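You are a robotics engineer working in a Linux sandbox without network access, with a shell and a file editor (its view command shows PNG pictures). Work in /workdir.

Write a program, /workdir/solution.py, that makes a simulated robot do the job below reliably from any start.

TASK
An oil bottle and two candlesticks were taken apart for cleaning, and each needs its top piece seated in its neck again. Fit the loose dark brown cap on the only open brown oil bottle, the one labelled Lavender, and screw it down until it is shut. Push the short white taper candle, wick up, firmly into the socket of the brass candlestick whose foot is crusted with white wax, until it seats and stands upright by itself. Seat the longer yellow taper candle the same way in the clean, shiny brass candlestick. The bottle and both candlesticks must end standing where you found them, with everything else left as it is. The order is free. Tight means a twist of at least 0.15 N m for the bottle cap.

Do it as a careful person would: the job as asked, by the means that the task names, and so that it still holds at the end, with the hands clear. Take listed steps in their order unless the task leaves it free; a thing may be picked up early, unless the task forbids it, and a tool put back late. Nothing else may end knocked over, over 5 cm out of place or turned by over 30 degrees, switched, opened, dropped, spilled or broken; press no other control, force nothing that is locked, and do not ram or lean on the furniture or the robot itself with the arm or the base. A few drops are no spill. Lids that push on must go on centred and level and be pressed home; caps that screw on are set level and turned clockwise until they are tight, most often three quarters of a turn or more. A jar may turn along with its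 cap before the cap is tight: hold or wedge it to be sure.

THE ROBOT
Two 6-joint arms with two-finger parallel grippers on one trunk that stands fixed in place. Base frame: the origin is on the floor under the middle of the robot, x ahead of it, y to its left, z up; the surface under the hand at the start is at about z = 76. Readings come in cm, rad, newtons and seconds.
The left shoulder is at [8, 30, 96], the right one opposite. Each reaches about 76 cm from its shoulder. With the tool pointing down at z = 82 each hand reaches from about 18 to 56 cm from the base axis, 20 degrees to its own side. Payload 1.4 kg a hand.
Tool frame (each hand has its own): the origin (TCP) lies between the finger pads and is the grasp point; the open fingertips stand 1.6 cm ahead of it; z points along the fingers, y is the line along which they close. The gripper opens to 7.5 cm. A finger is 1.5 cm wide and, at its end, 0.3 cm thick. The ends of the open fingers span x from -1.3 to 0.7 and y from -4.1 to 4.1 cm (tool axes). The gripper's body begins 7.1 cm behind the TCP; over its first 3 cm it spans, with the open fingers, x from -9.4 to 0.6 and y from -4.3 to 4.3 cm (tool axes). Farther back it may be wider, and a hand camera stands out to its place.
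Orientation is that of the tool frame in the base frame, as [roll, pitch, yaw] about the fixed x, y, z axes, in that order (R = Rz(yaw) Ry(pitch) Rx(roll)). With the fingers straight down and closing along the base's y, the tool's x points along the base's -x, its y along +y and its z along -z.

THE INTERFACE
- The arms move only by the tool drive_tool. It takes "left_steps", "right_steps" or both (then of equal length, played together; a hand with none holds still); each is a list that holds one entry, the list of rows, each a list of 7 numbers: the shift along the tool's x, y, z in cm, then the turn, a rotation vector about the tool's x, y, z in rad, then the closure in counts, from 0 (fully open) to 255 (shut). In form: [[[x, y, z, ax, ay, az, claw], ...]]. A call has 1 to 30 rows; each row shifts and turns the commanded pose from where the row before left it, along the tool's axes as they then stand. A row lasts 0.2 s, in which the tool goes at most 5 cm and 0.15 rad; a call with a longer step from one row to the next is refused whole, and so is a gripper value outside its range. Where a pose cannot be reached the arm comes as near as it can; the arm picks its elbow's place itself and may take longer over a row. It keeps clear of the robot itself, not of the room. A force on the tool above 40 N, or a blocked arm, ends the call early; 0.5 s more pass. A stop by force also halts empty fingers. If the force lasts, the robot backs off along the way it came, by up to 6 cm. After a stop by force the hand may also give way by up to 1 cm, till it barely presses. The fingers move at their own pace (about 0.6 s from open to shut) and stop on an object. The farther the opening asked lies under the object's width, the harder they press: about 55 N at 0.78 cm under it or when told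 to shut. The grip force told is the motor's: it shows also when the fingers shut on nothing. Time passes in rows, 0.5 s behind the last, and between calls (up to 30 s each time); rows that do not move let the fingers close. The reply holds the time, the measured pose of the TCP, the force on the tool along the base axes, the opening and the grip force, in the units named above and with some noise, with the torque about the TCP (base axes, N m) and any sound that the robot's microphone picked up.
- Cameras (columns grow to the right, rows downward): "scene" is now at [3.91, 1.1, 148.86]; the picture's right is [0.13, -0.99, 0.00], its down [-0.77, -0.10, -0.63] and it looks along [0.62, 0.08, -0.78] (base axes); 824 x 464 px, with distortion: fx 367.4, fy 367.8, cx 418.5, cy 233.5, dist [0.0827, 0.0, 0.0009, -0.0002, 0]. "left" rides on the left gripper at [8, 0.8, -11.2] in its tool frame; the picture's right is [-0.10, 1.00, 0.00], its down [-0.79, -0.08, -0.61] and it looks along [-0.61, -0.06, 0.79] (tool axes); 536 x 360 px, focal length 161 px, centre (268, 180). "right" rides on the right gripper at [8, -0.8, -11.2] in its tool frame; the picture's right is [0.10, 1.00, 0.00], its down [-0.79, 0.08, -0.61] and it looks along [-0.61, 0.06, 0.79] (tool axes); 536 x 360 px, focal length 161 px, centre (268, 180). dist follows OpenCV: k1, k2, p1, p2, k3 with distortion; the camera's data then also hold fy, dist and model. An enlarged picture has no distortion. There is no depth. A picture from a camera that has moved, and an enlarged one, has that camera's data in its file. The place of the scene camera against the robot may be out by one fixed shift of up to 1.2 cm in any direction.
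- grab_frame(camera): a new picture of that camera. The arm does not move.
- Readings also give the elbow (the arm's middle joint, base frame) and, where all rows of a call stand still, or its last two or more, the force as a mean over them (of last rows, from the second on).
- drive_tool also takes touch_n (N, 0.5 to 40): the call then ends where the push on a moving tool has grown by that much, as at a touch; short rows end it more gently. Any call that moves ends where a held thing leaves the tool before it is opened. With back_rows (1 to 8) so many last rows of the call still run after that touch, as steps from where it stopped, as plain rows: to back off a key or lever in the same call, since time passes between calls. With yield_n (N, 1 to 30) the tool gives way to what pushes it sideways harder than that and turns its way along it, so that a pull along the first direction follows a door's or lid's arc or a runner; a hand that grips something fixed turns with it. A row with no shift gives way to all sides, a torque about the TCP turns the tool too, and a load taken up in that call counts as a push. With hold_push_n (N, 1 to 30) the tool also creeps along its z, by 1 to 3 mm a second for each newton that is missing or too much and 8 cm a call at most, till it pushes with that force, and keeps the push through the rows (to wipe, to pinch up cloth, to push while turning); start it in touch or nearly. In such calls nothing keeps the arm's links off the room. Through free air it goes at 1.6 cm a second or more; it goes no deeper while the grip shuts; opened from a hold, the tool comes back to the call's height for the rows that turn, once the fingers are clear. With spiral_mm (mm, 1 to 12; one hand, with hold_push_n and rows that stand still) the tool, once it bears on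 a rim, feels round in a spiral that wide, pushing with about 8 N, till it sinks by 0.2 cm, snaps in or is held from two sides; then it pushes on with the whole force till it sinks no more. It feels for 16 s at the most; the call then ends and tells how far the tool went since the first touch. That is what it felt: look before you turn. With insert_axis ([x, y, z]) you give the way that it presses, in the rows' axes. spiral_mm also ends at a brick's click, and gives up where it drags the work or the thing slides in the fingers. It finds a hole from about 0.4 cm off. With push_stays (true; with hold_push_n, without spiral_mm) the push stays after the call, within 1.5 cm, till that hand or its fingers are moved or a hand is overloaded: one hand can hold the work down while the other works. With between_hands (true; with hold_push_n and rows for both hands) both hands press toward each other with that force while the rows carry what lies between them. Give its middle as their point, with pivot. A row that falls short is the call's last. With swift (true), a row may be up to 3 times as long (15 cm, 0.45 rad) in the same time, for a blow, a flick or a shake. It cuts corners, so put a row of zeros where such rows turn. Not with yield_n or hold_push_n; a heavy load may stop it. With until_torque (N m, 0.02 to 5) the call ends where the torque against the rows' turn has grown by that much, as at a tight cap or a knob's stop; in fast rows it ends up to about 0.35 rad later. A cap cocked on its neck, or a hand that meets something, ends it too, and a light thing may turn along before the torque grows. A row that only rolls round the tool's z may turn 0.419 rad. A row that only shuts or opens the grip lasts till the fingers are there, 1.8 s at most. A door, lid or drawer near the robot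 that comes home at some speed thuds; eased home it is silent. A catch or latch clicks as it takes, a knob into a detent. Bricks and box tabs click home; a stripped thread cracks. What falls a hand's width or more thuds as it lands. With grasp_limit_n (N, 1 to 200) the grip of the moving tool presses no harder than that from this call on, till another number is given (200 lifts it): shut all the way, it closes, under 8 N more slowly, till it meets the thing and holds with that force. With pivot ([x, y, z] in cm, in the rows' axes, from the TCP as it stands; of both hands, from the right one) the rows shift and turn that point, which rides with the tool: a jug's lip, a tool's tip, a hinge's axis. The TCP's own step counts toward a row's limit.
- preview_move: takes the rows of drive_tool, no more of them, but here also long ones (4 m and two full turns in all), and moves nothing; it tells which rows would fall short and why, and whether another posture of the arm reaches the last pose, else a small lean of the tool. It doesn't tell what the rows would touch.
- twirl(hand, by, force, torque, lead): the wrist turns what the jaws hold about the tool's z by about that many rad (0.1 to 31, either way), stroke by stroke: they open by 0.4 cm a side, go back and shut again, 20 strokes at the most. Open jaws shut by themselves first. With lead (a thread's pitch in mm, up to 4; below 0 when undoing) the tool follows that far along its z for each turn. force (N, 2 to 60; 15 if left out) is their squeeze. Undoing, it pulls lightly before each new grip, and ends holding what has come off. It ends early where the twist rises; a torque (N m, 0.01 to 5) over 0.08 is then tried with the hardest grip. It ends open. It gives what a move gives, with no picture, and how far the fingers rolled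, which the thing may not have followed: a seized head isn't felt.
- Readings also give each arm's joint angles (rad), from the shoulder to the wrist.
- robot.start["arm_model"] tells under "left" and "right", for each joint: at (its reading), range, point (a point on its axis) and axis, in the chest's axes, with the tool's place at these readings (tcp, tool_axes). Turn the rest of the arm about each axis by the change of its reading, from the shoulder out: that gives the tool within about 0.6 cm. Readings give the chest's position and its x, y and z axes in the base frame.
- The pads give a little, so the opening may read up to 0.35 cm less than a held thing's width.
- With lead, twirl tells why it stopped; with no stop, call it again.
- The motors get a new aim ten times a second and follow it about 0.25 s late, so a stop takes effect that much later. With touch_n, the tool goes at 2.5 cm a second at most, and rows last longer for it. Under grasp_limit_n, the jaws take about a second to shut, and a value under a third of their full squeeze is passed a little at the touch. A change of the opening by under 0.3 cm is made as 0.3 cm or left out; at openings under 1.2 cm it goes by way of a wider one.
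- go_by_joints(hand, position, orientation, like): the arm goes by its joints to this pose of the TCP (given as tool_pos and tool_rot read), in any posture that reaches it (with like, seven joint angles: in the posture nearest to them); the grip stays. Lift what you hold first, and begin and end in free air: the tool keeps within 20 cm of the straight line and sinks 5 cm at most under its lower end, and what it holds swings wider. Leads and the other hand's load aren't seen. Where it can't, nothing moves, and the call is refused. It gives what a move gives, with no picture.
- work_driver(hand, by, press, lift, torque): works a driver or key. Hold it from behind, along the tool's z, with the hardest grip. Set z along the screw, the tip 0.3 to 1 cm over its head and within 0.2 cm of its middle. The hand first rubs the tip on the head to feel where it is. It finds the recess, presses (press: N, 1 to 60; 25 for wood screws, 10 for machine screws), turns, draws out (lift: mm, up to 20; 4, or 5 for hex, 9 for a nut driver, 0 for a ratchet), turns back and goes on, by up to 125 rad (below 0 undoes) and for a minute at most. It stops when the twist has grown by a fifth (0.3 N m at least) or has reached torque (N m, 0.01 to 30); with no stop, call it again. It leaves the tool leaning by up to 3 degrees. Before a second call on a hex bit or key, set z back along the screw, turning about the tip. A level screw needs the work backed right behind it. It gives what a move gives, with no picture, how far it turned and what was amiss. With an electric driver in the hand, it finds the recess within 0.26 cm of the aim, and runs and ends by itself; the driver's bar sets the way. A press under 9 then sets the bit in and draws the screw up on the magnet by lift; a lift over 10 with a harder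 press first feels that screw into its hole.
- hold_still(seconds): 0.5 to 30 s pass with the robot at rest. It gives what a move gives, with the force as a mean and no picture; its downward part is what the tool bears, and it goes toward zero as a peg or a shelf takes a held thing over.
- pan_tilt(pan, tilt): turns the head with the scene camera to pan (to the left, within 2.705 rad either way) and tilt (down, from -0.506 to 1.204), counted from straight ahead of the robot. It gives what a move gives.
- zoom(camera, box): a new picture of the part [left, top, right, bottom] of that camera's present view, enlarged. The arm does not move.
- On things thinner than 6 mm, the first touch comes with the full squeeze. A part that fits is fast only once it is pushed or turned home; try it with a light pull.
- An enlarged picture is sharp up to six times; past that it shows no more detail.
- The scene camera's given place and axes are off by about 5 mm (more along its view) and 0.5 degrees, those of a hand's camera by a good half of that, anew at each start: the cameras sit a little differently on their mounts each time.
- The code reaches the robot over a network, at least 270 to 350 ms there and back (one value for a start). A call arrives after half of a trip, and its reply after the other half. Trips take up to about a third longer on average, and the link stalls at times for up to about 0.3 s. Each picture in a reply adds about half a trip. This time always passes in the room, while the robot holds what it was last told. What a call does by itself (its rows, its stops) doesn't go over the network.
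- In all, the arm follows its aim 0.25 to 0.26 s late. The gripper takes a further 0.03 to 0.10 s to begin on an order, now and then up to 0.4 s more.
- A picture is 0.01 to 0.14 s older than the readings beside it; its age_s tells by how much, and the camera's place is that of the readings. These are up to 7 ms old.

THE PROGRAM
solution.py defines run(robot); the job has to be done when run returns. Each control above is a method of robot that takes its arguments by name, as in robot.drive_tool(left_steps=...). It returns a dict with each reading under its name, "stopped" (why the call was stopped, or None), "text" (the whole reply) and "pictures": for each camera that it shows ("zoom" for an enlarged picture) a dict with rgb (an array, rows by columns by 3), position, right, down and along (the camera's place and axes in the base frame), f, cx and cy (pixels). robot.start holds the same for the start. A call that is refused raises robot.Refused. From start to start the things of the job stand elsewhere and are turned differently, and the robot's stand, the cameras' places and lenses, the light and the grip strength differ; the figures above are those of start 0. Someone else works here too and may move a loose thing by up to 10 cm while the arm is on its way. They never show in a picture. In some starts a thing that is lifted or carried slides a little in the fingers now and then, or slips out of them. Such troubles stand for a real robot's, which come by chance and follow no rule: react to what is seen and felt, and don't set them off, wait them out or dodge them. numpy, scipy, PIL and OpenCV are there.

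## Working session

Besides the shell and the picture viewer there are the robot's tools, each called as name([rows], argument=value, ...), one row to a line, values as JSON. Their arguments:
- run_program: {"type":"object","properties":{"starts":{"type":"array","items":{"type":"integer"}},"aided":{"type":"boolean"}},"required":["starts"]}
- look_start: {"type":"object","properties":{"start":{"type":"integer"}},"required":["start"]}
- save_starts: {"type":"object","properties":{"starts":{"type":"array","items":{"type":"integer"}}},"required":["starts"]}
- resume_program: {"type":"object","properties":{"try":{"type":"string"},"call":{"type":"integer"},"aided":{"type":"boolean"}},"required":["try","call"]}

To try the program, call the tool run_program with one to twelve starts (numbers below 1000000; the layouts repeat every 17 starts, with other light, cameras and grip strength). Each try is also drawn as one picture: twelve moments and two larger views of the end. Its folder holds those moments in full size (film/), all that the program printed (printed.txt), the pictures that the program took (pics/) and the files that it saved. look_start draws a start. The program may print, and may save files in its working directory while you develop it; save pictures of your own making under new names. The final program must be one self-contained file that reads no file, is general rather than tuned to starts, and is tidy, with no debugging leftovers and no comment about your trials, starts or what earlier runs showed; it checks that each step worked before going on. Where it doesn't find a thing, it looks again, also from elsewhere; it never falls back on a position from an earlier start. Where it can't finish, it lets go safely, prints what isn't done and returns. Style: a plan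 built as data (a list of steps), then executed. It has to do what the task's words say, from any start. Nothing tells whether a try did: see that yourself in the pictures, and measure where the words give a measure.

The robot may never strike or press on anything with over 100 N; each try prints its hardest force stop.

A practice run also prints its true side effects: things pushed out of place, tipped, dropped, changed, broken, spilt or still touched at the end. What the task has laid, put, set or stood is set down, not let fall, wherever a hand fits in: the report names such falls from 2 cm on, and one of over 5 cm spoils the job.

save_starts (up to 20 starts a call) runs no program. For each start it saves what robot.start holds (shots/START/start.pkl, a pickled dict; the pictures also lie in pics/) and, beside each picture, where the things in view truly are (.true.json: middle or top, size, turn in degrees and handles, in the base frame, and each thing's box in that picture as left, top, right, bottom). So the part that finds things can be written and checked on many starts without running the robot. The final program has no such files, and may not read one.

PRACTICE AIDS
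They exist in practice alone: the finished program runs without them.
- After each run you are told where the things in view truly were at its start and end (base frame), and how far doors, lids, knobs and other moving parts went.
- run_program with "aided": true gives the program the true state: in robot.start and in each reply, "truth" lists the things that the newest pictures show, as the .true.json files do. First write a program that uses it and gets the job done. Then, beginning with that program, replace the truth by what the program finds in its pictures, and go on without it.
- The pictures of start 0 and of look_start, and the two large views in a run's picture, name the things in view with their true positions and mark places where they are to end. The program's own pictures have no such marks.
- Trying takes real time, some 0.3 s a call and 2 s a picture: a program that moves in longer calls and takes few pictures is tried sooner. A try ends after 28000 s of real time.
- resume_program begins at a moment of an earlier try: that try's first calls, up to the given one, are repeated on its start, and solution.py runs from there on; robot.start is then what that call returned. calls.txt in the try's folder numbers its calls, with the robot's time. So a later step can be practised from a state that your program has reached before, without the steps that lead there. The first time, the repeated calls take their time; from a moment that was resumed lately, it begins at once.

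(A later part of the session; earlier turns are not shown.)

```bash
cd /workdir && cat p2_vision.py
```

```text
# ---------------------------------------------------------------- the things

WORK_AREA = np.array([[22, -52, TABLE], [78, 52, TABLE + 8]])

WOOD = np.array([120, 83, 56])  # the table's colour, on which each camera is balanced

# Bounds on red, green over red, and blue over red.
COLOURS = {
    "white": ((105, 400), (0.85, 1.08), (0.74, 1.12)),
    "wax": ((90, 400), (0.72, 1.10), (0.62, 1.12)),
    "yellow": ((105, 400), (0.76, 1.05), (0.25, 0.70)),
    "brass": ((70, 400), (0.60, 1.05), (0.10, 0.68)),
    "label": ((55, 400), (0.72, 0.96), (0.42, 0.80)),
    "glass": ((-20, 125), (0.65, 1.10), (0.56, 1.20)),
    "amber": ((45, 400), (0.40, 0.82), (-0.10, 0.38)),
    "brown": ((0, 100), (0.42, 0.82), (0.15, 0.80)),
}


class Shape:
    """A solid of revolution.

    profile: (height, radius) from the foot up; rings: circles that show as edges;
    paint: (from, to, share of the radius, colour); sides: the heights between which its
    outline is round enough to go by; wick: whether one stands out of its top.
    """

    def __init__(self, profile, rings, paint, sides=(0, np.inf), wick=False):
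        self.h, self.r = np.array(profile, float).T
        self.height = self.h[-1]
        self.rings, self.paint, self.sides, self.wick = rings, paint, sides, wick

    def part(self, low, high, painted=True):
        """The same solid, of which only what lies between two heights is looked for."""
        part = copy(self)
        part.sides = max(low, self.sides[0]), min(high, self.sides[1])
        part.rings = [ring for ring in self.rings if low <= ring[0] <= high]
        part.paint = [(max(a, low), min(b, high), *rest) for a, b, *rest in self.paint
                      if painted and a <= high and b >= low]
        return part

    def radius(self, h):
        return np.interp(h, self.h, self.r, left=0, right=0)

    def hides(self, foot, axis, points, eye):
        """Which of the points lie behind this solid."""
        reach = np.geomspace(0.15, 15, 28)[:, None]
        probes = points[:, None] + reach * unit(eye - points)[:, None] - foot
        h = probes @ axis
        out = np.sqrt(np.maximum((probes ** 2).sum(-1) - h ** 2, 0))
        return (out < self.radius(h) - 0.03).any(1)

    def outline(self, foot, axis, eye, step):
        """Points on the edges that the eye sees, and the edges' directions there."""
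        rise = (eye - foot) @ axis
        toward = eye - foot - rise * axis
        far, front = np.linalg.norm(toward), unit(toward)
        aside = np.cross(axis, front)
        h = np.arange(self.sides[0] + 0.15, min(self.sides[1], self.height) - 0.1, step)
        r, slope = self.radius(h), (self.radius(h + 0.04) - self.radius(h - 0.04)) / 0.08
        cosine = (r + slope * (rise - h)) / far
        h, r, slope, cosine = (v[np.abs(cosine) < 0.97, None] for v in (h, r, slope, cosine))
        points, tangents = [], []
        for sign in (-1, 1):
            out = cosine * front + sign * np.sqrt(1 - cosine ** 2) * aside
            points.append(foot + h * axis + r * out)
            tangents.append(np.cross(out - slope * axis, points[-1] - eye))
        for h, r in self.rings:
            angle = np.linspace(0, 2 * np.pi, int(5 * r / step) + 4, endpoint=False)[:, None]
            out = np.cos(angle) * front + np.sin(angle) * aside
            points.append(foot + h * axis + r * out)
            tangents.append(np.cross(axis, out))
        points, tangents = np.vstack(points), unit(np.vstack(tangents))
        seen = ~self.hides(foot, axis, points, eye)
        return points[seen], tangents[seen]

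    def spots(self, foot, axis, eye):
        """For each colour, points on the side that faces the eye."""
        front = unit(eye - foot - (eye - foot) @ axis * axis)
        outs = [turned(angle * axis) @ front for angle in (-0.5, 0, 0.5)]
        return [(colour, np.array([foot + h * axis + share * self.radius(h) * out
                                   for h in np.linspace(low, high, 5) for out in outs]))
                for low, high, share, colour in self.paint]


def taper(length, colour):
    return Shape([(0, 0.98), (0.1, 1.05), (length - 0.25, 0.91), (length, 0.76)],
                 [(0.02, 0.98), (length - 0.02, 0.76)], [(0.5, length - 0.5, 1, colour)], wick=True)


BOTTLE = Shape([(0, 1.5), (0.25, 1.7), (5.3, 1.7), (5.6, 1.57), (5.9, 1.4), (6.15, 1.1),
                (6.35, 0.91), (8, 0.92)],
               [(0.47, 1.7), (5.23, 1.7), (8, 0.93), (8, 0.66)],
               [(0.9, 4.8, 1, "label"), (5.5, 7.7, 1, "glass")])
CAP = Shape([(0, 1.34), (0.55, 1.35), (0.58, 1.32), (2.2, 1.32)],
            [(0, 1.34), (0.17, 1.35), (0.55, 1.35), (2.15, 1.33)],
            [(0.3, 0.42, 1, "amber"), (0.8, 1.9, 1, "brown"), (2.2, 2.2, 0.3, "glass")])
CANDLESTICK = Shape([(0, 5.2), (0.7, 5.2), (2.5, 2.2), (3.5, 1.7), (5.5, 1.6), (6.5, 1.4), (8, 1.6),
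                     (9, 1.55), (10, 1.35), (11.4, 0.72), (11.8, 1.0), (12.2, 1.3), (12.6, 0.8),
                     (12.9, 0.9), (13.2, 1.45), (15.1, 1.45), (15.65, 2.15), (15.8, 2.15)],
                    [(15.8, 2.15), (15.8, 1.15)],
                    [(8, 10.5, 1, "brass"), (15.8, 15.8, 0.77, "brass")], sides=(6.5, 15.2))


class Thing:
    """Where a thing is: its foot and axis, kept in the hand's axes while it is held.

    home: its foot and axis where it was lifted, with the hand's attitude there.
    """

    def __init__(self, name, shape):
        self.name, self.shape = name, shape
        self.holder = self.where = self.home = None

    def frame(self):
        return (self.holder.p, self.holder.R) if self.holder else (np.zeros(3), np.eye(3))

    def place(self, foot, axis):
        p, R = self.frame()
        self.where = (foot - p) @ R, axis @ R

    @property
    def axis(self):
        return self.frame()[1] @ self.where[1]

    def at(self, height):
        p, R = self.frame()
        return p + R @ (self.where[0] + height * self.where[1])

    @property
    def middle(self):
        return self.at(self.shape.height / 2)

    def balls(self):
        """Spheres (x, y, z, radius) that stand for it when room is checked."""
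        heights = np.linspace(0.9, self.shape.height - 0.9, int(self.shape.height / 1.2) + 1)
        balls = [np.r_[self.at(h), min(self.shape.radius([h - 0.9, h, h + 0.9]).max(), 2.2)]
                 for h in heights]
        if self.shape.r[0] > 2.2:
            balls += [np.r_[self.at(0.3) + self.shape.r[0] * level(angle), 1.2]
                      for angle in np.arange(16) * np.pi / 8]
        return np.array(balls)

    def rest(self):
        """Takes it that the thing stands or lies on the table, where it is."""
        if self.axis[2] > 0.7:
            self.place(at_height(self.middle, TABLE), UP)
        else:
            self.place(at_height(self.at(0), TABLE + self.shape.r.max()),
                       level(heading_of(self.axis)))

    def pass_to(self, holder):
        foot, axis = self.at(0), self.axis
        self.holder = holder
        self.place(foot, axis)


# ---------------------------------------------------------------- seeing

ON_TABLE = np.array([2, 2, 0.03, 0.01, 0.01, 0.08])  # the doubt about a thing at rest
STILL_THERE, FOUND = 0.33, 0.48  # the scores at which a fit is believed


class Camera:
    """A camera's place and lens."""

    def __init__(self, data):
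        self.eye = np.array(data["position"], float)
        self.axes = np.c_[data["right"], data["down"], data["along"]]
        self.f, self.centre = data["f"], np.array([data["cx"], data["cy"]])
        self.bulge = data["dist"][0] if "dist" in data else 0.0
        self.size = np.array(data["rgb"].shape[1::-1])

    def balance(self, rgb):
        """The gain for each colour channel, from a picture that shows the table."""
        points = np.mgrid[37:48:0.5, -45:45:0.5, TABLE:TABLE + 1].reshape(3, -1).T
        pixels = np.rint(self.project(points)).astype(int)
        u, v = pixels[((pixels >= 0) & (pixels < self.size)).all(1)].T
        seen = cv2.blur(np.asarray(rgb, np.float32), (3, 3))[v, u]
        wood = seen[(seen[:, 0] > 50) & (seen[:, 2] < 0.7 * seen[:, 0])]
        return WOOD / np.median(wood, 0) if len(wood) > 50 else np.ones(3)

    def project(self, points):
        v = (points - self.eye) @ self.axes
        v = v[..., :2] / np.maximum(v[..., 2:], 0.5)
        return v * (1 + self.bulge * (v ** 2).sum(-1, keepdims=True)) * self.f + self.centre

    def ray(self, pixel):
        return self.axes @ np.r_[(pixel - self.centre) / self.f, 1]

    def scale(self, point):
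        """Pixels for a centimetre at that point."""
        return self.f / max((point - self.eye) @ self.axes[:, 2], 2)

    def box_around(self, points, margin):
        """The part of the view, in the view's own proportions, that shows these points."""
        pixels = self.project(points)
        low, high = pixels.min(0), pixels.max(0)
        half = (high - low) / 2 + margin * self.scale(points.mean(0))
        half = np.clip((half / self.size).max(), 1 / 12, 0.5) * self.size
        middle = np.clip((low + high) / 2, half, self.size - half)
        return [float(v) for v in (*(middle - half), *(middle + half))]


class Picture(Camera):
    """A picture, in which shapes are searched for and fitted by their edges and colours.

    gain: the camera's colour balance; lowest: the slope below the camera's axis from which the
    hand blocks the view.
    """

    def __init__(self, data, gain, lowest):
        super().__init__(data)
        self.gain = gain
        self.limit = np.minimum(self.size - 3, [np.inf, self.centre[1] + lowest * self.f])
        self.rgb = cv2.GaussianBlur(np.asarray(data["rgb"], np.float32), (0, 0), 0.9)
        self.fields, self.tints = {}, {}

    def inside(self, pixels):
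        return ((pixels > 2) & (pixels < self.limit)).all(-1)

    def reduced(self, shrink):
        return cv2.GaussianBlur(self.rgb, (0, 0), 0.45 * shrink)[::shrink, ::shrink]

    def field(self, shrink):
        """Edge strength (up to one) and doubled direction, as complex numbers."""
        if shrink not in self.fields:
            gy, gx = np.gradient(np.log(self.reduced(shrink) + 12), axis=(0, 1))
            doubled = ((gx + 1j * gy) ** 2).sum(-1)
            floor = 6 * np.median(np.abs(doubled)) + 1e-3
            self.fields[shrink] = (doubled / (np.abs(doubled) + floor)).astype(np.complex64)
        return self.fields[shrink]

    def tint(self, colour):
        """How well each pixel has this colour."""
        if colour not in self.tints:
            balanced = np.minimum(self.rgb * self.gain, 255 * self.gain.min())
            red, green, blue = np.moveaxis(balanced + 1, -1, 0)
            fits = 1
            for value, (low, high), soft in zip((red, green / red, blue / red), COLOURS[colour],
                                                (25, 0.05, 0.08)):
                fits = fits * np.clip(np.minimum(value - low, high - value) / soft + 0.5, 0, 1)
            self.tints[colour] = fits
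        return self.tints[colour]

    def edges(self, shape, foot, axis, step, others=()):
        """The shape's visible edge points, their pixels, and their normals in the picture."""
        points, tangents = shape.outline(foot, axis, self.eye, step)
        pixels = self.project(points)
        along = unit(self.project(points + 0.01 * tangents) - pixels + 1e-9)
        seen = self.inside(pixels)
        for other in others:
            seen &= ~other.shape.hides(other.at(0), other.axis, points, self.eye)
        return points[seen], pixels[seen], along[seen, ::-1] * [1, -1]

    def colours(self, shape, foot, axis):
        """Each of the shape's colours that is in view, with pixels that should show it."""
        spots = [(colour, self.project(points))
                 for colour, points in shape.spots(foot, axis, self.eye)]
        return [(colour, pixels[self.inside(pixels)]) for colour, pixels in spots
                if self.inside(pixels).any()]

    def scan(self, shape, foot, axis, reach, grain, others=()):
        """The best match among shifts across the picture: its score and its shift in pixels."""
        scale = self.scale(foot + axis * shape.height / 2)
        shrink = max(1, int(round(grain * scale)))
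        n = int(reach * scale / shrink)

        def windows(image, pixels):
            padded = np.pad(image, n + 1)
            u, v = np.rint(np.clip(pixels, 0, self.size - 1) / shrink).astype(int).T + 1
            view = np.lib.stride_tricks.sliding_window_view(padded, (2 * n + 1,) * 2)
            return view[np.minimum(v, len(view) - 1), np.minimum(u, view.shape[1] - 1)]

        painted = np.mean([windows(self.tint(colour)[::shrink, ::shrink], pixels).mean(0)
                           for colour, pixels in self.colours(shape, foot, axis)] or [1], 0)
        if painted.max() < 0.15:
            return 0, np.zeros(2)
        _, pixels, normals = self.edges(shape, foot, axis, 0.35, others)
        if len(pixels) < 8:
            return 0, np.zeros(2)
        facing = ((normals @ [1, -1j]) ** 2).astype(np.complex64)
        score = np.tensordot(facing, windows(self.field(shrink), pixels), 1).real / len(pixels)
        score *= 0.4 + 0.6 * painted
        v, u = np.unravel_index(score.argmax(), score.shape)
        return score.max(), (np.array([u, v]) - n) * shrink

    def offsets(self, pixels, normals, span):
        """How far along each normal the nearest clear edge lies, and how clear it is."""
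        t = np.arange(-2 * span - 2, 2 * span + 3) * 0.75
        line = pixels[:, None] + t[:, None] * normals[:, None]
        aside = (normals[:, ::-1] * [1, -1])[:, None]
        colour = sum(cv2.remap(self.rgb, (line + k * aside).astype(np.float32), None,
                               cv2.INTER_LINEAR, borderMode=cv2.BORDER_REPLICATE)
                     for k in (-2, 0, 2)) / 3
        slope = np.linalg.norm(colour[:, 2:] - colour[:, :-2], axis=-1)
        before, here, after = slope[:, :-2], slope[:, 1:-1], slope[:, 2:]
        contrast = here / (colour[:, 2:-2].mean(-1) + 25)
        clear = contrast ** 2 / (contrast ** 2 + 0.08 ** 2) * (here >= np.maximum(before, after))
        found = t[2:-2] + 0.375 * (after - before) / np.maximum(2 * here - before - after, 1e-3)
        best = (clear * np.exp(-0.5 * (t[2:-2] / span) ** 2)).argmax(1)
        rows = np.arange(len(pixels))
        return np.clip(found[rows, best], t[0], t[-1]), clear[rows, best]

    def fit(self, shape, start, expected, doubt, others=()):
        """Draws the shape onto the picture's edges; gives its score, foot and axis.

        doubt: how far it may be from the expected pose, in shifts and turns about x, y, z.
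        """
        (foot, axis), half = start, shape.height / 2
        for span in (6, 6, 4, 4, 3, 3, 2, 2):
            points, pixels, normals = self.edges(shape, foot, axis, 0.15, others)
            if len(points) < 20:
                return 0, foot, axis
            offset, clear = self.offsets(pixels, normals, span)
            middle = foot + half * axis
            moves = [*np.eye(3), *(np.cross(a, points - middle) for a in np.eye(3))]
            J = np.array([((self.project(points + 1e-3 * move) - pixels) * normals).sum(1)
                          for move in moves]).T / 1e-3
            astray = np.r_[middle - expected[0] - half * expected[1], np.cross(expected[1], axis)]
            step = np.zeros(6)
            for _ in range(4):
                weight = 0.1 * clear / (1 + ((offset - J @ step) / (0.4 * span)) ** 2) ** 2
                step = np.linalg.solve((J.T * weight) @ J + np.diag(1 / doubt ** 2),
                                       (J.T * weight) @ offset - astray / doubt ** 2)
            axis = turned(step[3:]) @ axis
            foot = middle + step[:3] - half * axis
        return self.rate(shape, foot, axis, others), foot, axis

    def rate(self, shape, foot, axis, others=()):
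        """How well the picture bears out this pose, from 0 to 1."""
        _, pixels, normals = self.edges(shape, foot, axis, 0.15, others)
        if len(pixels) < 20:
            return 0
        u, v = np.rint(pixels).astype(int).T
        edges = (self.field(1)[v, u] * (normals @ [1, -1j]) ** 2).real.mean()
        painted = np.mean([self.share(*spots) for spots in self.colours(shape, foot, axis)] or [1])
        return edges * (0.4 + 0.6 * painted)

    def share(self, colour, pixels):
        """The share of these pixels that shows the colour."""
        u, v = np.rint(np.clip(pixels, 0, self.size - 1)).astype(int).T
        return self.tint(colour)[v, u].mean()

    def thread(self, end, axis):
        """How clearly a thin dark line stands out of an end, from 0 to 1."""
        along, across = np.mgrid[-0.5:1.1:0.07, -0.6:0.61:0.05][..., None]
        pixels = self.project(end + along * axis + across * unit(np.cross(axis, end - self.eye)))
        grey = cv2.remap(self.rgb.mean(-1) + 10, pixels.astype(np.float32), None, cv2.INTER_LINEAR,
                         borderMode=cv2.BORDER_REPLICATE)
        dark = 1 - grey[:, 4:-4] / np.minimum(grey[:, :-8], grey[:, 8:])
        return cv2.blur(dark * self.inside(pixels[:, 4:-4]), (1, 5)).max()

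    def wick(self, shape, foot, axis):
        """How much more clearly a wick shows at the shape's top than at its foot."""
        if not shape.wick:
            return 0
        return self.thread(foot + shape.height * axis, axis) - self.thread(foot, -axis)

    def locate(self, shape, foot, axis, doubt, others=()):
        """Finds a shape near its expected pose; gives its score, foot and axis."""
        half = shape.height / 2
        middle = foot + half * axis
        sight = unit(middle - self.eye)
        reach, tilt = 2 * doubt[:3].max(), 2 * doubt[3:].max()
        trials = []
        for depth in spread(reach, 0.07 * np.linalg.norm(middle - self.eye)):
            for angle in spread(tilt, 0.25 / half):
                centre, leaning = middle + depth * sight, turned(angle * sight) @ axis
                for within in (reach, 0.8)[:1 + (reach > 2)]:
                    score, shift = self.scan(shape, centre - half * leaning, leaning, within, 0.12,
                                             others)
                    centre = centre + self.axes[:, :2] @ shift / self.scale(centre)
                trials.append((score, centre - half * leaning, leaning))
        trials.sort(key=lambda trial: -trial[0])
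        return max((self.fit(shape, trial[1:], (foot, axis), doubt, others)
                    for trial in trials[:6]), key=lambda fitted: fitted[0])

    def sweep(self, shape, axes, height):
        """Likely poses of a shape anywhere on the table, with its middle at this height."""
        half, trials = shape.height / 2, []
        for x in np.arange(WORK_AREA[0, 0] + 4, WORK_AREA[1, 0], 8):
            for y in np.arange(WORK_AREA[0, 1] + 4, WORK_AREA[1, 1], 8):
                tile = np.array([x, y, height])
                if not self.inside(self.project(tile)):
                    continue
                for axis in axes:
                    score, shift = self.scan(shape, tile - half * axis, axis, 5, 0.25)
                    ray = self.ray(self.project(tile) + shift)
                    trials.append((score, self.eye + ray * (height - self.eye[2]) / ray[2], axis))
        best = []
        for score, middle, axis in sorted(trials, key=lambda trial: -trial[0]):
            if len(best) < 6 and score > 0 and all(np.linalg.norm(middle - other) > 3
                                                   for other, _ in best):
                best.append((middle, axis))
        poses = [(middle - half * axis, axis) for middle, axis in best]
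        return sorted((self.fit(shape, pose, pose, ON_TABLE) for pose in poses),
                      key=lambda fitted: -fitted[0])


def spread(reach, step):
    """Evenly spaced values around zero."""
    n = int(reach / step + 0.5)
    return np.arange(-n, n + 1) * step


def doubt(shift, tilt, height=None):
    """How far a pose may be off, in cm and degrees."""
    return np.r_[shift, shift, height or shift, [rad(tilt)] * 3]


class Eyes:
    """The three cameras. An arm stands for its hand's camera, None for the head's."""

    def __init__(self, body):
        self.body = body
        pictures = body.robot.start["pictures"]
        self.names = {body.left: "left", body.right: "right", None: "scene"}
        self.cameras = {arm: Camera(pictures[name]) for arm, name in self.names.items()}
        self.gains = {arm: self.cameras[arm].balance(pictures[name]["rgb"])
                      for arm, name in self.names.items()}
        self.mounts = {arm: ((camera.eye - arm.p) @ arm.R, arm.R.T @ camera.axes)
                       for arm, camera in self.cameras.items() if arm}

    def turn_head(self, pan, tilt):
        self.body.call("pan_tilt", pan=pan, tilt=tilt)
        reply = self.body.call("grab_frame", camera="scene")
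        self.cameras[None] = Camera(reply["pictures"]["scene"])

    def picture(self, arm, points, margin):
        """An enlarged picture that shows these points with a margin around them."""
        camera = self.cameras[arm]
        if arm:
            place, axes = self.mounts[arm]
            camera.eye, camera.axes = arm.p + arm.R @ place, arm.R @ axes
        reply = self.body.call("zoom", camera=self.names[arm],
                               box=camera.box_around(np.array(points), margin))
        return Picture(reply["pictures"]["zoom"], self.gains[arm], 0.41 if arm else np.inf)

    def find(self, picture, thing, doubt, others=(), part=None, slack=0, least=STILL_THERE):
        """Updates a thing's place from the picture, if it is there.

        Its distance from the camera changes only by what the picture shows beyond the slack.
        """
        score, foot, axis = picture.locate(part or thing.shape, thing.at(0), thing.axis, doubt,
                                           others)
        if score < least:
            raise Trouble(f"the {thing.name} is not seen where it was")
        known = np.linalg.norm(np.cross(thing.at(0) - picture.eye, thing.axis))
        seen = np.linalg.norm(np.cross(foot - picture.eye, axis))
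        thing.place(foot + (foot - picture.eye) * np.clip(known - seen, -slack, slack) / seen, axis)

    def look(self, arm, thing, doubt, least=STILL_THERE):
        """Updates a thing's place from a new picture, if it is there and the right way round."""
        ends = [thing.at(0), thing.at(thing.shape.height)]
        picture = self.picture(arm, ends, thing.shape.r.max() + 2 * doubt[0])
        self.find(picture, thing, doubt, least=least)
        if picture.wick(thing.shape, thing.at(0), thing.axis) < -0.1:
            thing.place(thing.at(thing.shape.height), -thing.axis)
            raise Trouble(f"the {thing.name} lies the other way round")

    def overview(self, arm):
        (x0, y0, z0), (x1, y1, z1) = WORK_AREA
        return self.picture(arm, [(x0, y0, z0), (x0, y1, z0), (x1, y0, z1), (x1, y1, z1)], 0)

    def search(self, arm, overview, shape, count=1):
        """Foot, axis and picture for what a close look bears out of the overview's hints."""
        if shape.wick:
            axes, height = [level(angle) for angle in np.arange(18) * np.pi / 18], shape.r.max()
        else:
            axes, height = [UP], shape.height / 2
        found = []
        for _, foot, axis in overview.sweep(shape, axes, TABLE + height)[:count + 3]:
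            top = foot + shape.height * axis
            picture = self.picture(arm, [foot, top], shape.r.max() + 1.5)
            poses = [(foot, axis), (top, -axis)][:1 + shape.wick]
            score, foot, axis = max((picture.locate(shape, *pose, ON_TABLE) for pose in poses),
                                    key=lambda fit: fit[0] + 2 * picture.wick(shape, *fit[1:]))
            if score > FOUND:
                found.append((foot, axis, picture))
            if len(found) == count:
                break
        return found


def is_waxy(foot, _, picture):
    """Whether much of a candlestick's foot is white."""
    points = np.array([foot + 1.3 * UP + r * level(angle)
                       for r in (2.8, 3.6) for angle in np.linspace(0, 2 * np.pi, 40)])
    return picture.share("wax", picture.project(points)) > 0.2
```

```bash
cd /workdir && sed -n 1,340p p3_job.py
```

```text
# ---------------------------------------------------------------- room to move

FINGER_BALLS = np.array([(0, 1.3, 0.3), (0, 0, 0.5), (-1.4, 0, 0.4), (0, -2, 0.7), (-1.6, -2, 0.7),
                         (-3.1, -2, 0.7), (-0.4, -4.4, 1.1), (-2.8, -4.4, 1.1), (-5.1, -4.4, 1.1),
                         (-0.6, -6.3, 1.2), (-4.4, -6.3, 1.2), (-8.3, -6.3, 1.2)])  # x, z, radius
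HAND_BALLS = np.array([(x, y, -8.8, 1.9) for x in (-7.8, -4.4, -1) for y in (-3.2, 0, 3.2)]
                      + [(-4.4, 0, -12.5, 3.5), (4, 0, -11.5, 1.2), (8, 0, -11.2, 2.0)])


def arm_balls(arm, q, opening, load=()):
    """Spheres around the fingers, hand, forearm and load at these joint angles."""
    elbow, end, wrist, R = arm.chain(q)
    x, z, r = FINGER_BALLS.T
    balls = np.vstack([np.c_[x, sign * (opening / 2 + r), z, r] for sign in (-1, 1)]
                      + [HAND_BALLS, *load])
    balls[:, :3] = wrist + (TCP_FROM_WRIST + balls[:, :3]) @ R.T
    links = np.vstack([wrist, np.linspace(end, elbow, 6)])
    return np.vstack([balls, np.c_[links, np.full(len(links), 4.2)]])


def gap(balls, others):
    """The least distance between two sets of spheres."""
    apart = np.linalg.norm(balls[:, None, :3] - others[:, :3], axis=-1)
    return (apart - balls[:, None, 3] - others[:, 3]).min()


def swung(start, end):
    """The shortest rotation that takes one direction to another."""
    normal = np.cross(start, end)
    return turned(normal * np.arctan2(np.linalg.norm(normal), start @ end)
                  / (np.linalg.norm(normal) + 1e-12))


def placing(thing, height, point, axis, spin=None):
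    """The holder's pose that puts the thing's point at this height there, along that axis."""
    arm = thing.holder
    R = arm.R if spin is None else spin
    R = swung(R @ thing.where[1], axis) @ R
    return point - R @ (thing.where[0] + height * thing.where[1]), R


# ---------------------------------------------------------------- the job

# How far above each thing's foot the TCP grips it.
NECK_GRIP, BODY_GRIP, CAP_GRIP, TURN_GRIP, CANDLE_GRIP = 7.9, 1.5, 1.95, 1.6, 4.7
CAP_PITCH = rad(76)  # puts the wrist on the cap's axis
SEAT_PITCHES = rad([32, 26, 20, 14])  # of the hand that holds a candle upright
CAP_LOOSE, CAP_SHUT = 6.8, 6.4  # the cap's rim above the bottle's foot
BOTTLE_TOP = BOTTLE.part(3.5, 8)
SOCKET_FLOOR = CANDLESTICK.height - 2.2
TIGHT_AT_ONCE, TIGHT_TWICE = 0.35, 0.25  # N m, in one reading or in two that follow each other
RETRIES = 5

Step = namedtuple("Step", "what action done")
Part = namedtuple("Part", "name steps retreat")

# A piece comes leaning, so that its low edge catches first and centres it as it slides; then it
# is set straight. hover: the height from which the two are first looked at; moves: (forward, up,
# share of the lean, rows) for its foot; piece and base: what the hand's camera sees of the two;
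# slack: how ill the piece's width tells its distance.
Hook = namedtuple("Hook", "lean hover moves piece base slack")
CAP_HOOK = Hook(rad(-14), 2.5, [(-0.4, 0.9, 1, 0), (-0.4, -0.3, 1, 4), (0.85, -0.4, 1, 5),
                                (0.8, -0.8, -0.2, 7), (0, -1.5, 0, 6)], CAP, BOTTLE_TOP, 0)
CANDLE_HOOK = Hook(rad(12), 3.5, [(-0.8, 0.9, 1, 0), (-0.8, -0.35, 1, 5), (0.3, -0.55, 1, 6),
                                  (0.2, -0.9, 0, 6), (-0.1, -1.3, 0, 3)], None, CANDLESTICK, 0.5)
NUDGES = (0, 0.35, -0.35, 0, 0.7, -0.7)  # along the line of sight, for one try after another


class Job:
    """What is known of the things, and the steps that act on them."""

    def __init__(self, robot):
        self.body = Body(robot)
        self.eyes = Eyes(self.body)
        self.arms = self.body.left, self.body.right
        self.bottle, self.cap = Thing("oil bottle", BOTTLE), Thing("cap", CAP)
        self.white = Thing("white candle", taper(8.5, "white"))
        self.yellow = Thing("yellow candle", taper(13, "yellow"))
        self.waxy = Thing("waxy candlestick", CANDLESTICK)
        self.shiny = Thing("shiny candlestick", CANDLESTICK)
        self.things = [self.bottle, self.cap, self.white, self.yellow, self.waxy, self.shiny]
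        self.unsure, self.fitted, self.checked = set(self.things), set(), set()
        self.capper = self.keeper = self.keeping = None
        self.table_reaches = np.inf
        self.tight = False

    # ------------------------------------------------------------ moving about

    def other(self, arm):
        return self.arms[arm is self.arms[0]]

    def held(self, arm):
        return [thing for thing in self.things if thing.holder is arm]

    def load(self, arm):
        """Spheres around what the arm holds, in its tool's axes."""
        balls = [thing.balls() for thing in self.held(arm)]
        return [np.c_[(b[:, :3] - arm.p) @ arm.R, b[:, 3]] for b in balls]

    def obstacles(self, arm, but=None):
        other = self.other(arm)
        return np.vstack([arm_balls(other, other.q, other.opening)]
                         + [thing.balls() for thing in self.things
                            if thing.where and thing.holder is not arm and thing is not but])

    @staticmethod
    def room(arm, q, obstacles, opening, load=()):
        balls = arm_balls(arm, q, opening, load)
        bulky = balls[balls[:, 3] > 0.6]
        return min(gap(balls, obstacles), (bulky[:, 2] - bulky[:, 3]).min() - TABLE + 0.5)

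    def travel(self, arm, p, R, speed=14.0):
        """Swings the arm to a pose by the first way that keeps clear of everything."""
        goal = arm.reachable(arm.joints(p, R))
        obstacles, load = self.obstacles(arm), self.load(arm)

        def room(path):
            return min(self.room(arm, q, obstacles, arm.opening, load) for q in path)

        def aside(p, R, up, back):
            q = arm.joints(p + up * UP - back * unit(at_height(p - arm.base, 0)), R)
            return np.clip(q, JOINT_LOW + 0.1, JOINT_HIGH - 0.1)

        ways = [[]]
        for up, back in ((4, 0), (3, 7), (9, 0), (9, 9), (16, 4), (16, 14)):
            first, last = aside(arm.p, arm.R, up, back), aside(p, R, up, back)
            ways += [[first], [last], [first, last]]
        wanted, paths = min(2.5, room([arm.q, goal])) - 0.3, []
        for way in ways:
            stops = [arm.q, *way, goal]
            paths.append([q for a, b in zip(stops, stops[1:]) for q in arm.swing_path(a, b, speed)])
            if room(paths[-1]) >= wanted:
                break
        path = max(paths, key=room)
        if room(path) < min(wanted, 0.3):
            raise Trouble(f"the {arm.side} arm has no clear way to {np.round(p, 1)}")
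        arm.follow(path)

    @staticmethod
    def parking(arm):
        heading = rad(50) * arm.sign
        return at_height(arm.base + 32 * level(heading), TABLE + 22), attitude(heading, rad(70))

    def park(self, *arms):
        """Takes empty hands out to their sides, out of the head's view of the things."""
        for arm in arms:
            p, R = self.parking(arm)
            if not self.held(arm) and np.linalg.norm(arm.p - p) > 3:
                self.travel(arm, p, R, 20)

    # ------------------------------------------------------------ taking and leaving

    def grip_cost(self, arm, p, R, opening, obstacles):
        """What speaks against a grip: joints near their limits, and things in the way."""
        qs = [arm.joints(at, R) for at in (p, p - 6 * R[:, 2], p + 3 * UP)]
        leeway = min(map(arm.leeway, qs))
        if leeway < 0.1:
            return np.inf
        room = min(self.room(arm, q, obstacles, opening) for q in qs)
        return 20 * max(0, 0.25 - leeway) + 5 * max(0, 1.5 - room) + (50 if room < 0 else 0)

    def upright_grip(self, arm, thing, height, steepest, opening):
        """The best attitude for taking a standing thing from above."""
        p, obstacles = thing.at(height), self.obstacles(arm, but=thing)
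        options = [((steepest - pitch) / 10 + abs(turn) / 15,
                    attitude(heading_of(p - arm.base) + rad(turn), rad(pitch)))
                   for pitch in range(steepest, 29, -5) for turn in (0, -15, 15, -30, 30, -50, 50)]
        cost, R = min(((cost + self.grip_cost(arm, p, R, opening, obstacles), R)
                       for cost, R in options), key=lambda option: option[0])
        if cost > 50:
            raise Trouble(f"there is no way to take the {thing.name}")
        return R

    def close_in(self, arm, thing, grip, opening, standoff=6.0):
        """Brings the open fingers around a thing by sight; grip() gives the pose for its place."""
        arm.fingers(opening)
        p, R = grip()
        self.travel(arm, p - standoff * R[:, 2], R)
        self.eyes.look(arm, thing, doubt(2.4, 4), FOUND)
        p, R = grip()
        arm.follow(arm.line_path(arm.q, p - 0.6 * standoff * R[:, 2], R)
                   + arm.line_path(arm.joints(p - 0.6 * standoff * R[:, 2], R), p, R, 5))
        self.eyes.look(arm, thing, doubt(0.4, 3))
        p, R = grip()
        if np.linalg.norm(p - arm.p) > 0.15:
            arm.line(p, R, speed=3)

    @staticmethod
    def shut_on(arm, thing, force, width):
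        if abs(arm.fingers(0, force) - width) > 0.45:
            raise Trouble(f"the fingers shut to {arm.opening:.1f} cm, not on the {thing.name}")

    def pick_up(self, arm, thing, grip, opening, force, width):
        self.close_in(arm, thing, grip, opening)
        self.shut_on(arm, thing, force, width)
        stays = thing is self.bottle and thing.home
        thing.home = thing.home[0] if stays else thing.at(0), thing.axis, arm.R
        thing.pass_to(arm)
        arm.line(arm.p + 3 * UP, speed=5)
        self.still_held(thing)

    @staticmethod
    def still_held(thing):
        if thing.holder.opening < 1:
            raise Trouble(f"the {thing.name} has slipped from the fingers")

    def let_go(self, arm, opening, back=6.0):
        """Opens the fingers and draws the hand back along them."""
        for thing in self.held(arm):
            thing.pass_to(None)
        arm.fingers(opening)
        arm.line(arm.p - back * arm.R[:, 2], arm.R, speed=6)

    def set_down(self, thing, foot, axis, R, look=None):
        """Lowers a held thing until the table bears it, and lets go."""
        arm = thing.holder
        self.travel(arm, *placing(thing, 0, foot + 2.5 * UP, axis, R), speed=10)
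        self.still_held(thing)
        if look:
            with suppress(Trouble):
                look()
        for depth in (0.4, 0.8, 1.2):
            arm.line(*placing(thing, 0, foot - depth * UP, axis, R), speed=3, free=False)
            if arm.p[2] - arm.aim()[0][2] > 0.25:
                break
        self.let_go(arm, arm.opening + 2.8)

    # ------------------------------------------------------------ finding

    def need(self, *things):
        """Makes sure of where these things are, and of what else may have been moved."""
        if self.unsure.isdisjoint(things):
            return
        self.park(*self.arms)
        self.eyes.turn_head(0, 0.98)
        for thing in self.things:
            if thing.where and thing in self.unsure:
                with suppress(Trouble):
                    thing.rest()
                    self.eyes.look(None, thing, ON_TABLE, FOUND)
                    self.unsure.remove(thing)
        for arm in self.lookouts():
            if self.unsure:
                self.search(arm)
            if self.unsure.isdisjoint(things):
                self.park(*self.arms)
                return
        missing = " and the ".join(thing.name for thing in things if thing in self.unsure)
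        raise Trouble(f"the {missing} could not be found")

    def lookouts(self):
        """Aims one camera after another at the table: the head's, then each free hand's."""
        yield None
        for pan, tilt in ((0.3, 0.9), (-0.3, 1.1)):
            self.eyes.turn_head(pan, tilt)
            yield None
        for arm in self.arms:
            if not self.held(arm):
                self.travel(arm, np.array([42, 18 * arm.sign, TABLE + 27]),
                            attitude(rad(-15) * arm.sign, rad(85)))
                yield arm
                self.park(arm)

    def search(self, arm):
        """Searches all the table with one camera for the things whose place is not sure."""
        overview, found = self.eyes.overview(arm), {}
        if {self.waxy, self.shiny} & self.unsure:
            sticks = self.eyes.search(arm, overview, CANDLESTICK, count=2)
            for stick, waxy in ((self.waxy, True), (self.shiny, False)):
                alike = [seen for seen in sticks if is_waxy(*seen) == waxy]
                found[stick] = alike if len(alike) == 1 else []
        for thing in (self.bottle, self.cap, self.white, self.yellow):
            if thing in self.unsure:
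                found[thing] = self.eyes.search(arm, overview, thing.shape)
        for thing, seen in found.items():
            if seen and thing in self.unsure:
                thing.place(*seen[0][:2])
                self.unsure.remove(thing)
                self.table_reaches = min(self.table_reaches, thing.at(0)[0],
                                         thing.at(thing.shape.height)[0])

    # ------------------------------------------------------------ fitting one thing to another

    def hook(self, piece, base, way, nudge):
        """Works a held piece onto or into the base's mouth; tells how deep it has gone."""
        arm, spin = piece.holder, piece.holder.aim()[1]
        across = spin[:, 1]

        def pose(forward, up, share):
            ahead = unit(np.cross(across, base.axis))
            foot = base.at(base.shape.height) + (forward + nudge) * ahead + up * base.axis
            return placing(piece, 0, foot, turned(share * way.lean * across) @ base.axis, spin)

        start = np.array(way.moves[0][:3], float)
        arm.line(*pose(start[0], way.hover, 1))
        for in_hand, of_base in ((doubt(0.7, 6), doubt(2, 3)), (doubt(0.12, 2), doubt(0.3, 3))):
            self.still_held(piece)
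            picture = self.eyes.picture(arm, [base.at(base.shape.height - 5), piece.at(2.5)], 1.8)
            self.eyes.find(picture, piece, in_hand, part=way.piece, slack=way.slack)
            self.eyes.find(picture, base, of_base, [piece], way.base)
            arm.line(*pose(*start), speed=4)
        arm.settle(0.15, 2)
        paths = []
        for *end, rows in way.moves[1:]:
            paths.append([arm.joints(*pose(*key)) for key in np.linspace(start, end, rows + 1)[1:]])
            start = end
        for path in paths:
            arm.follow(path, free=False)
        self.still_held(piece)
        return (base.at(base.shape.height) - piece.at(0)) @ base.axis

    # ------------------------------------------------------------ the bottle

    def lift_bottle(self):
        bottle, cap = self.bottle, self.cap
        self.need(bottle, cap)
        arm = self.capper = min(self.arms, key=lambda arm: max(
            np.linalg.norm(bottle.at(0) - arm.base), np.linalg.norm(cap.at(0) - arm.base) + 12))
        self.keeper = self.other(arm)
        R = self.upright_grip(arm, bottle, NECK_GRIP, 65, 5.5)
        self.pick_up(arm, bottle, lambda: (bottle.at(NECK_GRIP), swung(UP, bottle.axis) @ R),
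                     5.5, 40, 1.85)

    def over_bottle(self, R):
        """That attitude, turned to the heading at which the two hands clear each other."""
        return turned((rad(-27) * self.capper.sign - heading_of(R[:, 1]) + np.pi / 2) * UP) @ R

    def hand_over(self):
        bottle, arm, keeper = self.bottle, self.capper, self.keeper
        meeting = np.array([35.4, 16.4 * arm.sign, TABLE + 13.5])
        self.travel(arm, *placing(bottle, BODY_GRIP, meeting, UP, self.over_bottle(bottle.home[2])),
                    speed=10)
        self.still_held(bottle)
        # The two arms' readings disagree a little, so the keeper goes by its own sight.
        seen, R = copy(bottle), attitude(rad(60) * arm.sign, rad(3))
        self.close_in(keeper, seen, lambda: (seen.at(BODY_GRIP) - 0.5 * R[:, 2],
                                             swung(UP, seen.axis) @ R), 7.5, 7)
        self.shut_on(keeper, bottle, 200, 3.3)
```

```bash
cd /workdir && sed -n 341,660p p3_job.py; cat sum.sh; cat dev.json
```

```text
        bottle.pass_to(keeper)
        self.keeping = keeper.aim()
        self.let_go(arm, 4.5)

    def hold_aside(self):
        """Takes the bottle out of the way to the cap's place, as upright as it is."""
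        sign = self.capper.sign
        self.travel(self.keeper, np.array([38, -20 * sign, TABLE + 21]),
                    turned(rad(-40) * sign * UP) @ self.keeping[1], speed=10)
        self.still_held(self.bottle)

    def keep_bottle(self):
        """Brings the bottle back to where it was handed over."""
        if np.linalg.norm(self.keeper.aim()[0] - self.keeping[0]) > 0.1:
            self.travel(self.keeper, *self.keeping, speed=10)
        self.still_held(self.bottle)

    def lift_cap(self):
        cap, arm = self.cap, self.capper
        self.hold_aside()
        self.need(cap)
        R = self.upright_grip(arm, cap, CAP_GRIP, 75, 5)
        self.pick_up(arm, cap, lambda: (cap.at(CAP_GRIP), swung(UP, cap.axis) @ R), 5, 45, 2.6)

    def fit_cap(self):
        cap, bottle, arm = self.cap, self.bottle, self.capper
        R, above = self.over_bottle(arm.R), self.keeping[0] + 9.5 * UP
        self.travel(arm, *placing(cap, 0, above + [-1, 7 * arm.sign, 0], UP, R))
        self.keep_bottle()
        self.travel(arm, *placing(cap, 0, bottle.at(BOTTLE.height + 3.5), UP, R), speed=8)
        for nudge in NUDGES:
            if (self.hook(cap, bottle, CAP_HOOK, nudge) > 0.6
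                    and self.cap_height(arm) < CAP_LOOSE + 0.6):
                cap.pass_to(self.keeper)
                self.fitted.add(cap)
                return
            arm.line(arm.p + 3 * bottle.axis, speed=4)
        raise Trouble("the cap does not go onto the neck")

    def cap_height(self, arm):
        """Looks at the capped bottle and tells how high the cap's rim is above its foot."""
        cap, bottle = self.cap, self.bottle
        picture = self.eyes.picture(arm, [bottle.at(3), bottle.at(9.3)], 2.2)
        self.eyes.find(picture, cap, doubt(0.6, 4))
        height = (cap.at(0) - bottle.at(0)) @ bottle.axis
        bottle.place(cap.at(0) - height * bottle.axis, bottle.axis)
        self.eyes.find(picture, bottle, doubt(0.1, 2, height=0.6), [cap], BOTTLE_TOP)
        return (cap.at(0) - bottle.at(0)) @ bottle.axis

    def turn_about(self, point, axis, heading, free=True):
        """Turns the capper's hand about an axis through its TCP, to a heading."""
        arm = self.capper
        start = wrapped(heading_of(arm.aim()[1][:, 1]) - np.pi / 2)
        arm.follow([arm.joints(point, swung(UP, axis) @ attitude(h, CAP_PITCH)) for h in
                    np.linspace(start, heading, int(abs(heading - start) / 0.14) + 2)[1:]], free)

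    def stroke(self, force):
        """Grips the cap and turns it clockwise, half a turn at most; tells whether it is tight."""
        cap, arm = self.cap, self.capper
        axis, first = self.bottle.axis, rad(70 if arm.sign > 0 else 118)
        self.turn_about(cap.at(TURN_GRIP), axis, first)
        self.eyes.look(arm, cap, doubt(0.7, 4))
        point = cap.at(TURN_GRIP)
        arm.line(point, speed=3)
        self.shut_on(arm, cap, force, 2.6)
        twists = [0]
        for heading in first - np.linspace(0, rad(188), 11)[1:]:
            self.turn_about(point - 0.3 * axis, axis, heading, free=False)
            twists.append((arm.torque - self.keeper.torque) @ axis / 2)
            tight = twists[-1] > TIGHT_AT_ONCE or min(twists[-2:]) > TIGHT_TWICE
            if tight or arm.opening < 2.35:
                break
        arm.fingers(4.4)
        return tight

    def screw_cap(self):
        cap, bottle, arm = self.cap, self.bottle, self.capper
        R = self.over_bottle(attitude(0, CAP_PITCH))
        if arm.opening > 3:
            self.keep_bottle()
            self.close_in(arm, cap, lambda: (cap.at(TURN_GRIP), swung(UP, bottle.axis) @ R), 4.4, 4)
        arm.fingers(4.4)
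        for force in (35, 35, 35, 45, 45, 55):
            if self.stroke(force):
                self.turn_about(cap.at(TURN_GRIP), bottle.axis, heading_of(R[:, 1]) - np.pi / 2)
                self.tight = self.cap_height(arm) < CAP_SHUT + 0.3
                break
        if not self.tight:
            raise Trouble("the cap does not screw down tight")
        arm.line(arm.p - 4 * arm.R[:, 2])

    def take_back(self):
        bottle, cap, arm, keeper = self.bottle, self.cap, self.capper, self.keeper
        self.keep_bottle()
        R = self.over_bottle(bottle.home[2])
        thing, height, width = (cap, TURN_GRIP, 2.6) if cap in self.fitted else (
            bottle, NECK_GRIP, 1.85)
        self.close_in(arm, thing, lambda: (thing.at(height), swung(UP, bottle.axis) @ R), 5.5, 4)
        if cap in self.fitted and not self.tight and self.cap_height(arm) > CAP_LOOSE - 0.15:
            raise Trouble("the cap is too loose to carry the bottle by")
        self.shut_on(arm, thing, 200, width)
        for thing in self.held(keeper):
            thing.pass_to(arm)
        self.let_go(keeper, 7.5, back=8)
        self.park(keeper)

    def put_back(self):
        bottle, arm = self.bottle, self.capper
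        self.set_down(bottle, *bottle.home, look=partial(self.cap_height, arm)
                      if self.cap in self.fitted else None)

    def check_bottle(self):
        bottle, cap = self.bottle, self.cap
        self.park(*self.arms)
        self.eyes.turn_head(0, 0.98)
        bottle.place(at_height(bottle.home[0], TABLE), UP)
        picture = self.eyes.picture(None, [bottle.at(0), bottle.at(9)], 5)
        self.eyes.find(picture, bottle, ON_TABLE, part=BOTTLE.part(0, 6.3))
        cap.place(bottle.at(CAP_SHUT), UP)
        self.eyes.find(picture, cap, doubt(0.2, 2))
        self.checked.add(bottle)

    # ------------------------------------------------------------ the candles

    def arm_for(self, candle, stick):
        self.need(candle, stick)
        return candle.holder or min(self.arms, key=lambda arm: sum(
            np.linalg.norm(thing.middle - arm.base) for thing in (candle, stick)))

    @staticmethod
    def seat_pitch(arm, stick):
        """The steepest pitch at which the hand reaches over the candlestick with some to spare."""
        heading = heading_of(stick.at(0) - arm.base)
        p = stick.at(CANDLESTICK.height + CANDLE_HOOK.hover + CANDLE_GRIP) + 2.5 * level(heading)
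        for pitch in SEAT_PITCHES:
            if arm.leeway(arm.joints(p, attitude(heading, pitch + CANDLE_HOOK.lean))) > 0.1:
                break
        return pitch

    def raising_grip(self, arm, stick, foot, axis):
        """The grip on a lying candle from which the wrist can stand it wick up."""
        return (foot + CANDLE_GRIP * axis + 0.75 * UP,
                attitude(heading_of(axis), self.seat_pitch(arm, stick) + np.pi / 2))

    def lies_ready(self, candle, stick):
        if candle.holder or candle in self.fitted:
            return True
        arm = self.arm_for(candle, stick)
        return self.grip_cost(arm, *self.raising_grip(arm, stick, candle.at(0), candle.axis), 5,
                              self.obstacles(arm, but=candle)) < 6

    def best_lie(self, arm, candle, stick):
        """A grip on the candle and a free place where it can be laid ready for raising."""
        obstacles, half = self.obstacles(arm, but=candle), candle.shape.height / 2
        wick = heading_of(candle.axis)
        grips = [((90 - pitch) / 10 + abs(along) + self.grip_cost(
                      arm, candle.at(half + along) + 0.75 * UP,
                      attitude(wick + flip, rad(pitch)), 4.5, obstacles), along, flip, rad(pitch))
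                 for pitch in (90, 80, 70, 60, 50) for flip in (0, np.pi) for along in (0, -2, 2)]
        places = []
        for x, y, heading in product((4, 7, 10), (0, -5, 5, -10, 10),
                                     (85, -85, 70, -70, 100, -100)):
            middle = np.array([self.table_reaches + x, candle.middle[1] + y, candle.middle[2]])
            axis = level(rad(heading))
            body = np.array([np.r_[middle + h * axis, 1.1] for h in np.linspace(-half, half, 9)])
            p, R = self.raising_grip(arm, stick, middle - half * axis, axis)
            cost = self.grip_cost(arm, p, R, 5, obstacles)
            cost += 3 * max(0, 3.5 - gap(body, obstacles)) + abs(x - 7) / 6 + abs(y) / 5
            places.append((cost + abs(abs(heading) - 85) / 30, middle, axis))
        options = []
        for (cost, along, flip, pitch), (more, middle, axis) in product(
                sorted(grips)[:8], sorted(places, key=lambda place: place[0])[:16]):
            p, R = middle + along * axis + 0.75 * UP, attitude(heading_of(axis) + flip, pitch)
            options.append((cost + more + self.grip_cost(arm, p, R, 4.5, obstacles),
                            along, flip, pitch, middle, axis, R))
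        cost, *best = min(options, key=lambda option: option[0])
        if cost > 50:
            raise Trouble(f"there is no way to turn the {candle.name}")
        return best

    def turn_candle(self, candle, stick):
        arm, half = self.arm_for(candle, stick), candle.shape.height / 2
        along, flip, pitch, middle, axis, R = self.best_lie(arm, candle, stick)
        self.pick_up(arm, candle, lambda: (candle.at(half + along) + 0.75 * UP,
                                           attitude(heading_of(candle.axis) + flip, pitch)),
                     4.5, 200, 1.95)
        foot, lay, _ = candle.home
        self.set_down(candle, at_height(middle, (foot + half * lay)[2]) - half * axis, axis, R)

    def lift_candle(self, candle, stick):
        arm = self.arm_for(candle, stick)
        self.pick_up(arm, candle, lambda: self.raising_grip(arm, stick, candle.at(0), candle.axis),
                     5, 200, 1.95)

    def seat_candle(self, candle, stick):
        arm = candle.holder
        heading = heading_of(stick.at(0) - arm.base)
        above = stick.at(CANDLESTICK.height + 3.5) - 4 * level(heading)
        R = attitude(heading, self.seat_pitch(arm, stick))
        self.travel(arm, *placing(candle, 0, above, UP, R), speed=12)
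        way = CANDLE_HOOK._replace(piece=candle.shape.part(0, 3.3, painted=False))
        for nudge in NUDGES:
            if self.hook(candle, stick, way, nudge) > 0.6:
                arm.line(*placing(candle, 0, stick.at(SOCKET_FLOOR - 0.2), stick.axis), speed=2,
                         free=False)
                if (candle.at(0) - stick.at(SOCKET_FLOOR)) @ stick.axis < 0.7:
                    break
            arm.line(arm.p + 2.5 * stick.axis, speed=4)
        else:
            raise Trouble(f"the {candle.name} does not go into its socket")
        arm.press(-10 * stick.axis, candle.at(0))
        self.fitted.add(candle)
        self.let_go(arm, 5.5, back=7)

    def check_candle(self, candle, stick):
        self.park(*self.arms)
        self.eyes.turn_head(0, 0.98)
        stick.rest()
        candle.place(stick.at(SOCKET_FLOOR), UP)
        picture = self.eyes.picture(None, [stick.at(5), candle.at(candle.shape.height)], 5)
        with suppress(Trouble):
            self.eyes.find(picture, stick, ON_TABLE, [candle])
            candle.place(stick.at(SOCKET_FLOOR), UP)
            self.eyes.find(picture, candle, doubt(0.15, 3, height=0.8), [stick],
                           candle.shape.part(2.4, candle.shape.height))
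            if ((candle.at(0) - stick.at(SOCKET_FLOOR))[2] < 0.8
                    and candle.axis[2] > np.cos(rad(10))
                    and picture.thread(candle.at(candle.shape.height), candle.axis) > 0.15):
                self.checked |= {candle, stick}
                return
        self.unsure.add(candle)
        self.search(None)
        if candle not in self.unsure:
            self.fitted.remove(candle)
        raise Trouble(f"the {candle.name} is not seen standing wick up in its socket")

    # ------------------------------------------------------------ the plan

    def plan(self):
        """The job's parts: their steps, and the steps that leave things safe if they fail."""
        bottle, cap, fitted, checked = self.bottle, self.cap, self.fitted, self.checked
        put_back = [
            Step("take the bottle back", self.take_back, lambda: bottle.holder is not self.keeper
                 or not bottle.holder),
            Step("put it back", self.put_back, lambda: not bottle.holder)]
        parts = [Part("capping the oil bottle", [
            Step("lift the bottle", self.lift_bottle, lambda: bottle.holder or self.tight),
            Step("hand it over", self.hand_over,
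                 lambda: bottle.holder is self.keeper or self.tight),
            Step("lift the cap", self.lift_cap, lambda: cap.holder or cap in fitted),
            Step("fit the cap", self.fit_cap, lambda: cap in fitted),
            Step("screw it tight", self.screw_cap, lambda: self.tight),
            *put_back,
            Step("check it", self.check_bottle, lambda: bottle in checked)], put_back)]
        for candle, stick in ((self.white, self.waxy), (self.yellow, self.shiny)):
            parts.append(Part(f"seating the {candle.name}", [
                Step("lay it ready", partial(self.turn_candle, candle, stick),
                     partial(self.lies_ready, candle, stick)),
                Step("lift it", partial(self.lift_candle, candle, stick),
                     lambda candle=candle: candle.holder or candle in fitted),
                Step("seat it", partial(self.seat_candle, candle, stick),
                     lambda candle=candle: candle in fitted),
                Step("check it", partial(self.check_candle, candle, stick),
                     lambda candle=candle: candle in checked)], []))
        return parts

    def free_hands(self):
        """Lays down or lets go of all but the bottle, and doubts every loose thing's place."""
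        for arm in self.arms:
            if arm.opening < 1:
                for thing in self.held(arm):
                    thing.holder = thing.where = None
                    if not self.tight:
                        self.fitted.discard(thing)
            if not self.held(arm) and np.linalg.norm(arm.p - self.parking(arm)[0]) > 3:
                with suppress(Trouble):
                    self.let_go(arm, max(arm.opening, 5.5))
        for piece in (self.cap, self.white, self.yellow):
            if piece.holder and piece not in self.fitted:
                with suppress(Trouble):
                    piece.holder.line(piece.holder.p + 3 * UP)
                if piece is self.cap and self.bottle.holder:
                    self.hold_aside()
                self.set_down(piece, *piece.home)
        self.unsure = {thing for thing in self.things
                       if not thing.holder} - self.fitted - self.checked

    def carry_out(self, name, steps):
        """Takes the steps that are not done yet, starting over with free hands after trouble."""
        for _ in range(RETRIES):
            try:
                self.free_hands()
                for step in steps:
                    if not step.done():
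                        print(f"{name}: {step.what}")
                        step.action()
                return True
            except Trouble as trouble:
                print(f"{name}: {trouble}")
        return False


def run(robot):
    job, undone = Job(robot), []
    for part in job.plan():
        if not job.carry_out(part.name, part.steps):
            undone.append(part.name)
            job.carry_out(part.name, part.retreat)
    job.carry_out("clearing the hands", [Step("park", partial(job.park, *job.arms), lambda: False)])
    print("Not done: " + ", ".join(undone) if undone else "All done.")
#!/bin/bash
# sum.sh NNN : short summary of each start of a run
for d in /workdir/runs/$1_start*; do echo "== $(basename $d)"; python3 - $d <<'PY'
import sys,re
L=open(sys.argv[1]+'/printed.txt').read().split('\n');out=[];sc={};step=''
for l in L:
    if l.startswith('--'):step=l.split()[1]
    m=re.match(r'   #\d+ (.{13}) ([\d.-]+)',l)
    if m:k=step[:6]+'/'+m[1].split()[0][:3]+m[1].split()[-1][:4];sc[k]=min(sc.get(k,9),float(m[2]))
    elif 'hook depth' in l:out.append('hook '+l.split()[2])
    elif l.startswith('   pressed'):out.append('seated '+(re.findall(r' (t\d+)',l) or ['?'])[0])
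    elif 'stroke twist' in l:out.append('tw '+l.split()[2])
    elif 'cap height' in l:out.append('h '+l.split()[2])
    elif l.startswith(('   !','TROUBLE','Not done','All done','calls','Traceback')) or re.match(r'\w*Error',l) or (re.match(r'(capping|seating|clearing)',l) and not re.search(r': (lift|hand|fit|screw|take|put|lay|seat|check|park)',l)):out.append('<'+step+'> '+re.sub(r"stopped in |the held thing | \(\w+ hand\)|; the comm.*? \[\]|the \w+ arm was stopped.*|(capping|seating) the [a-z ]+: ","",l.strip())[:120])
print('; '.join(out)[:900]);print('low:',{k:v for k,v in sc.items() if v<.5})
PY
done
{}
```

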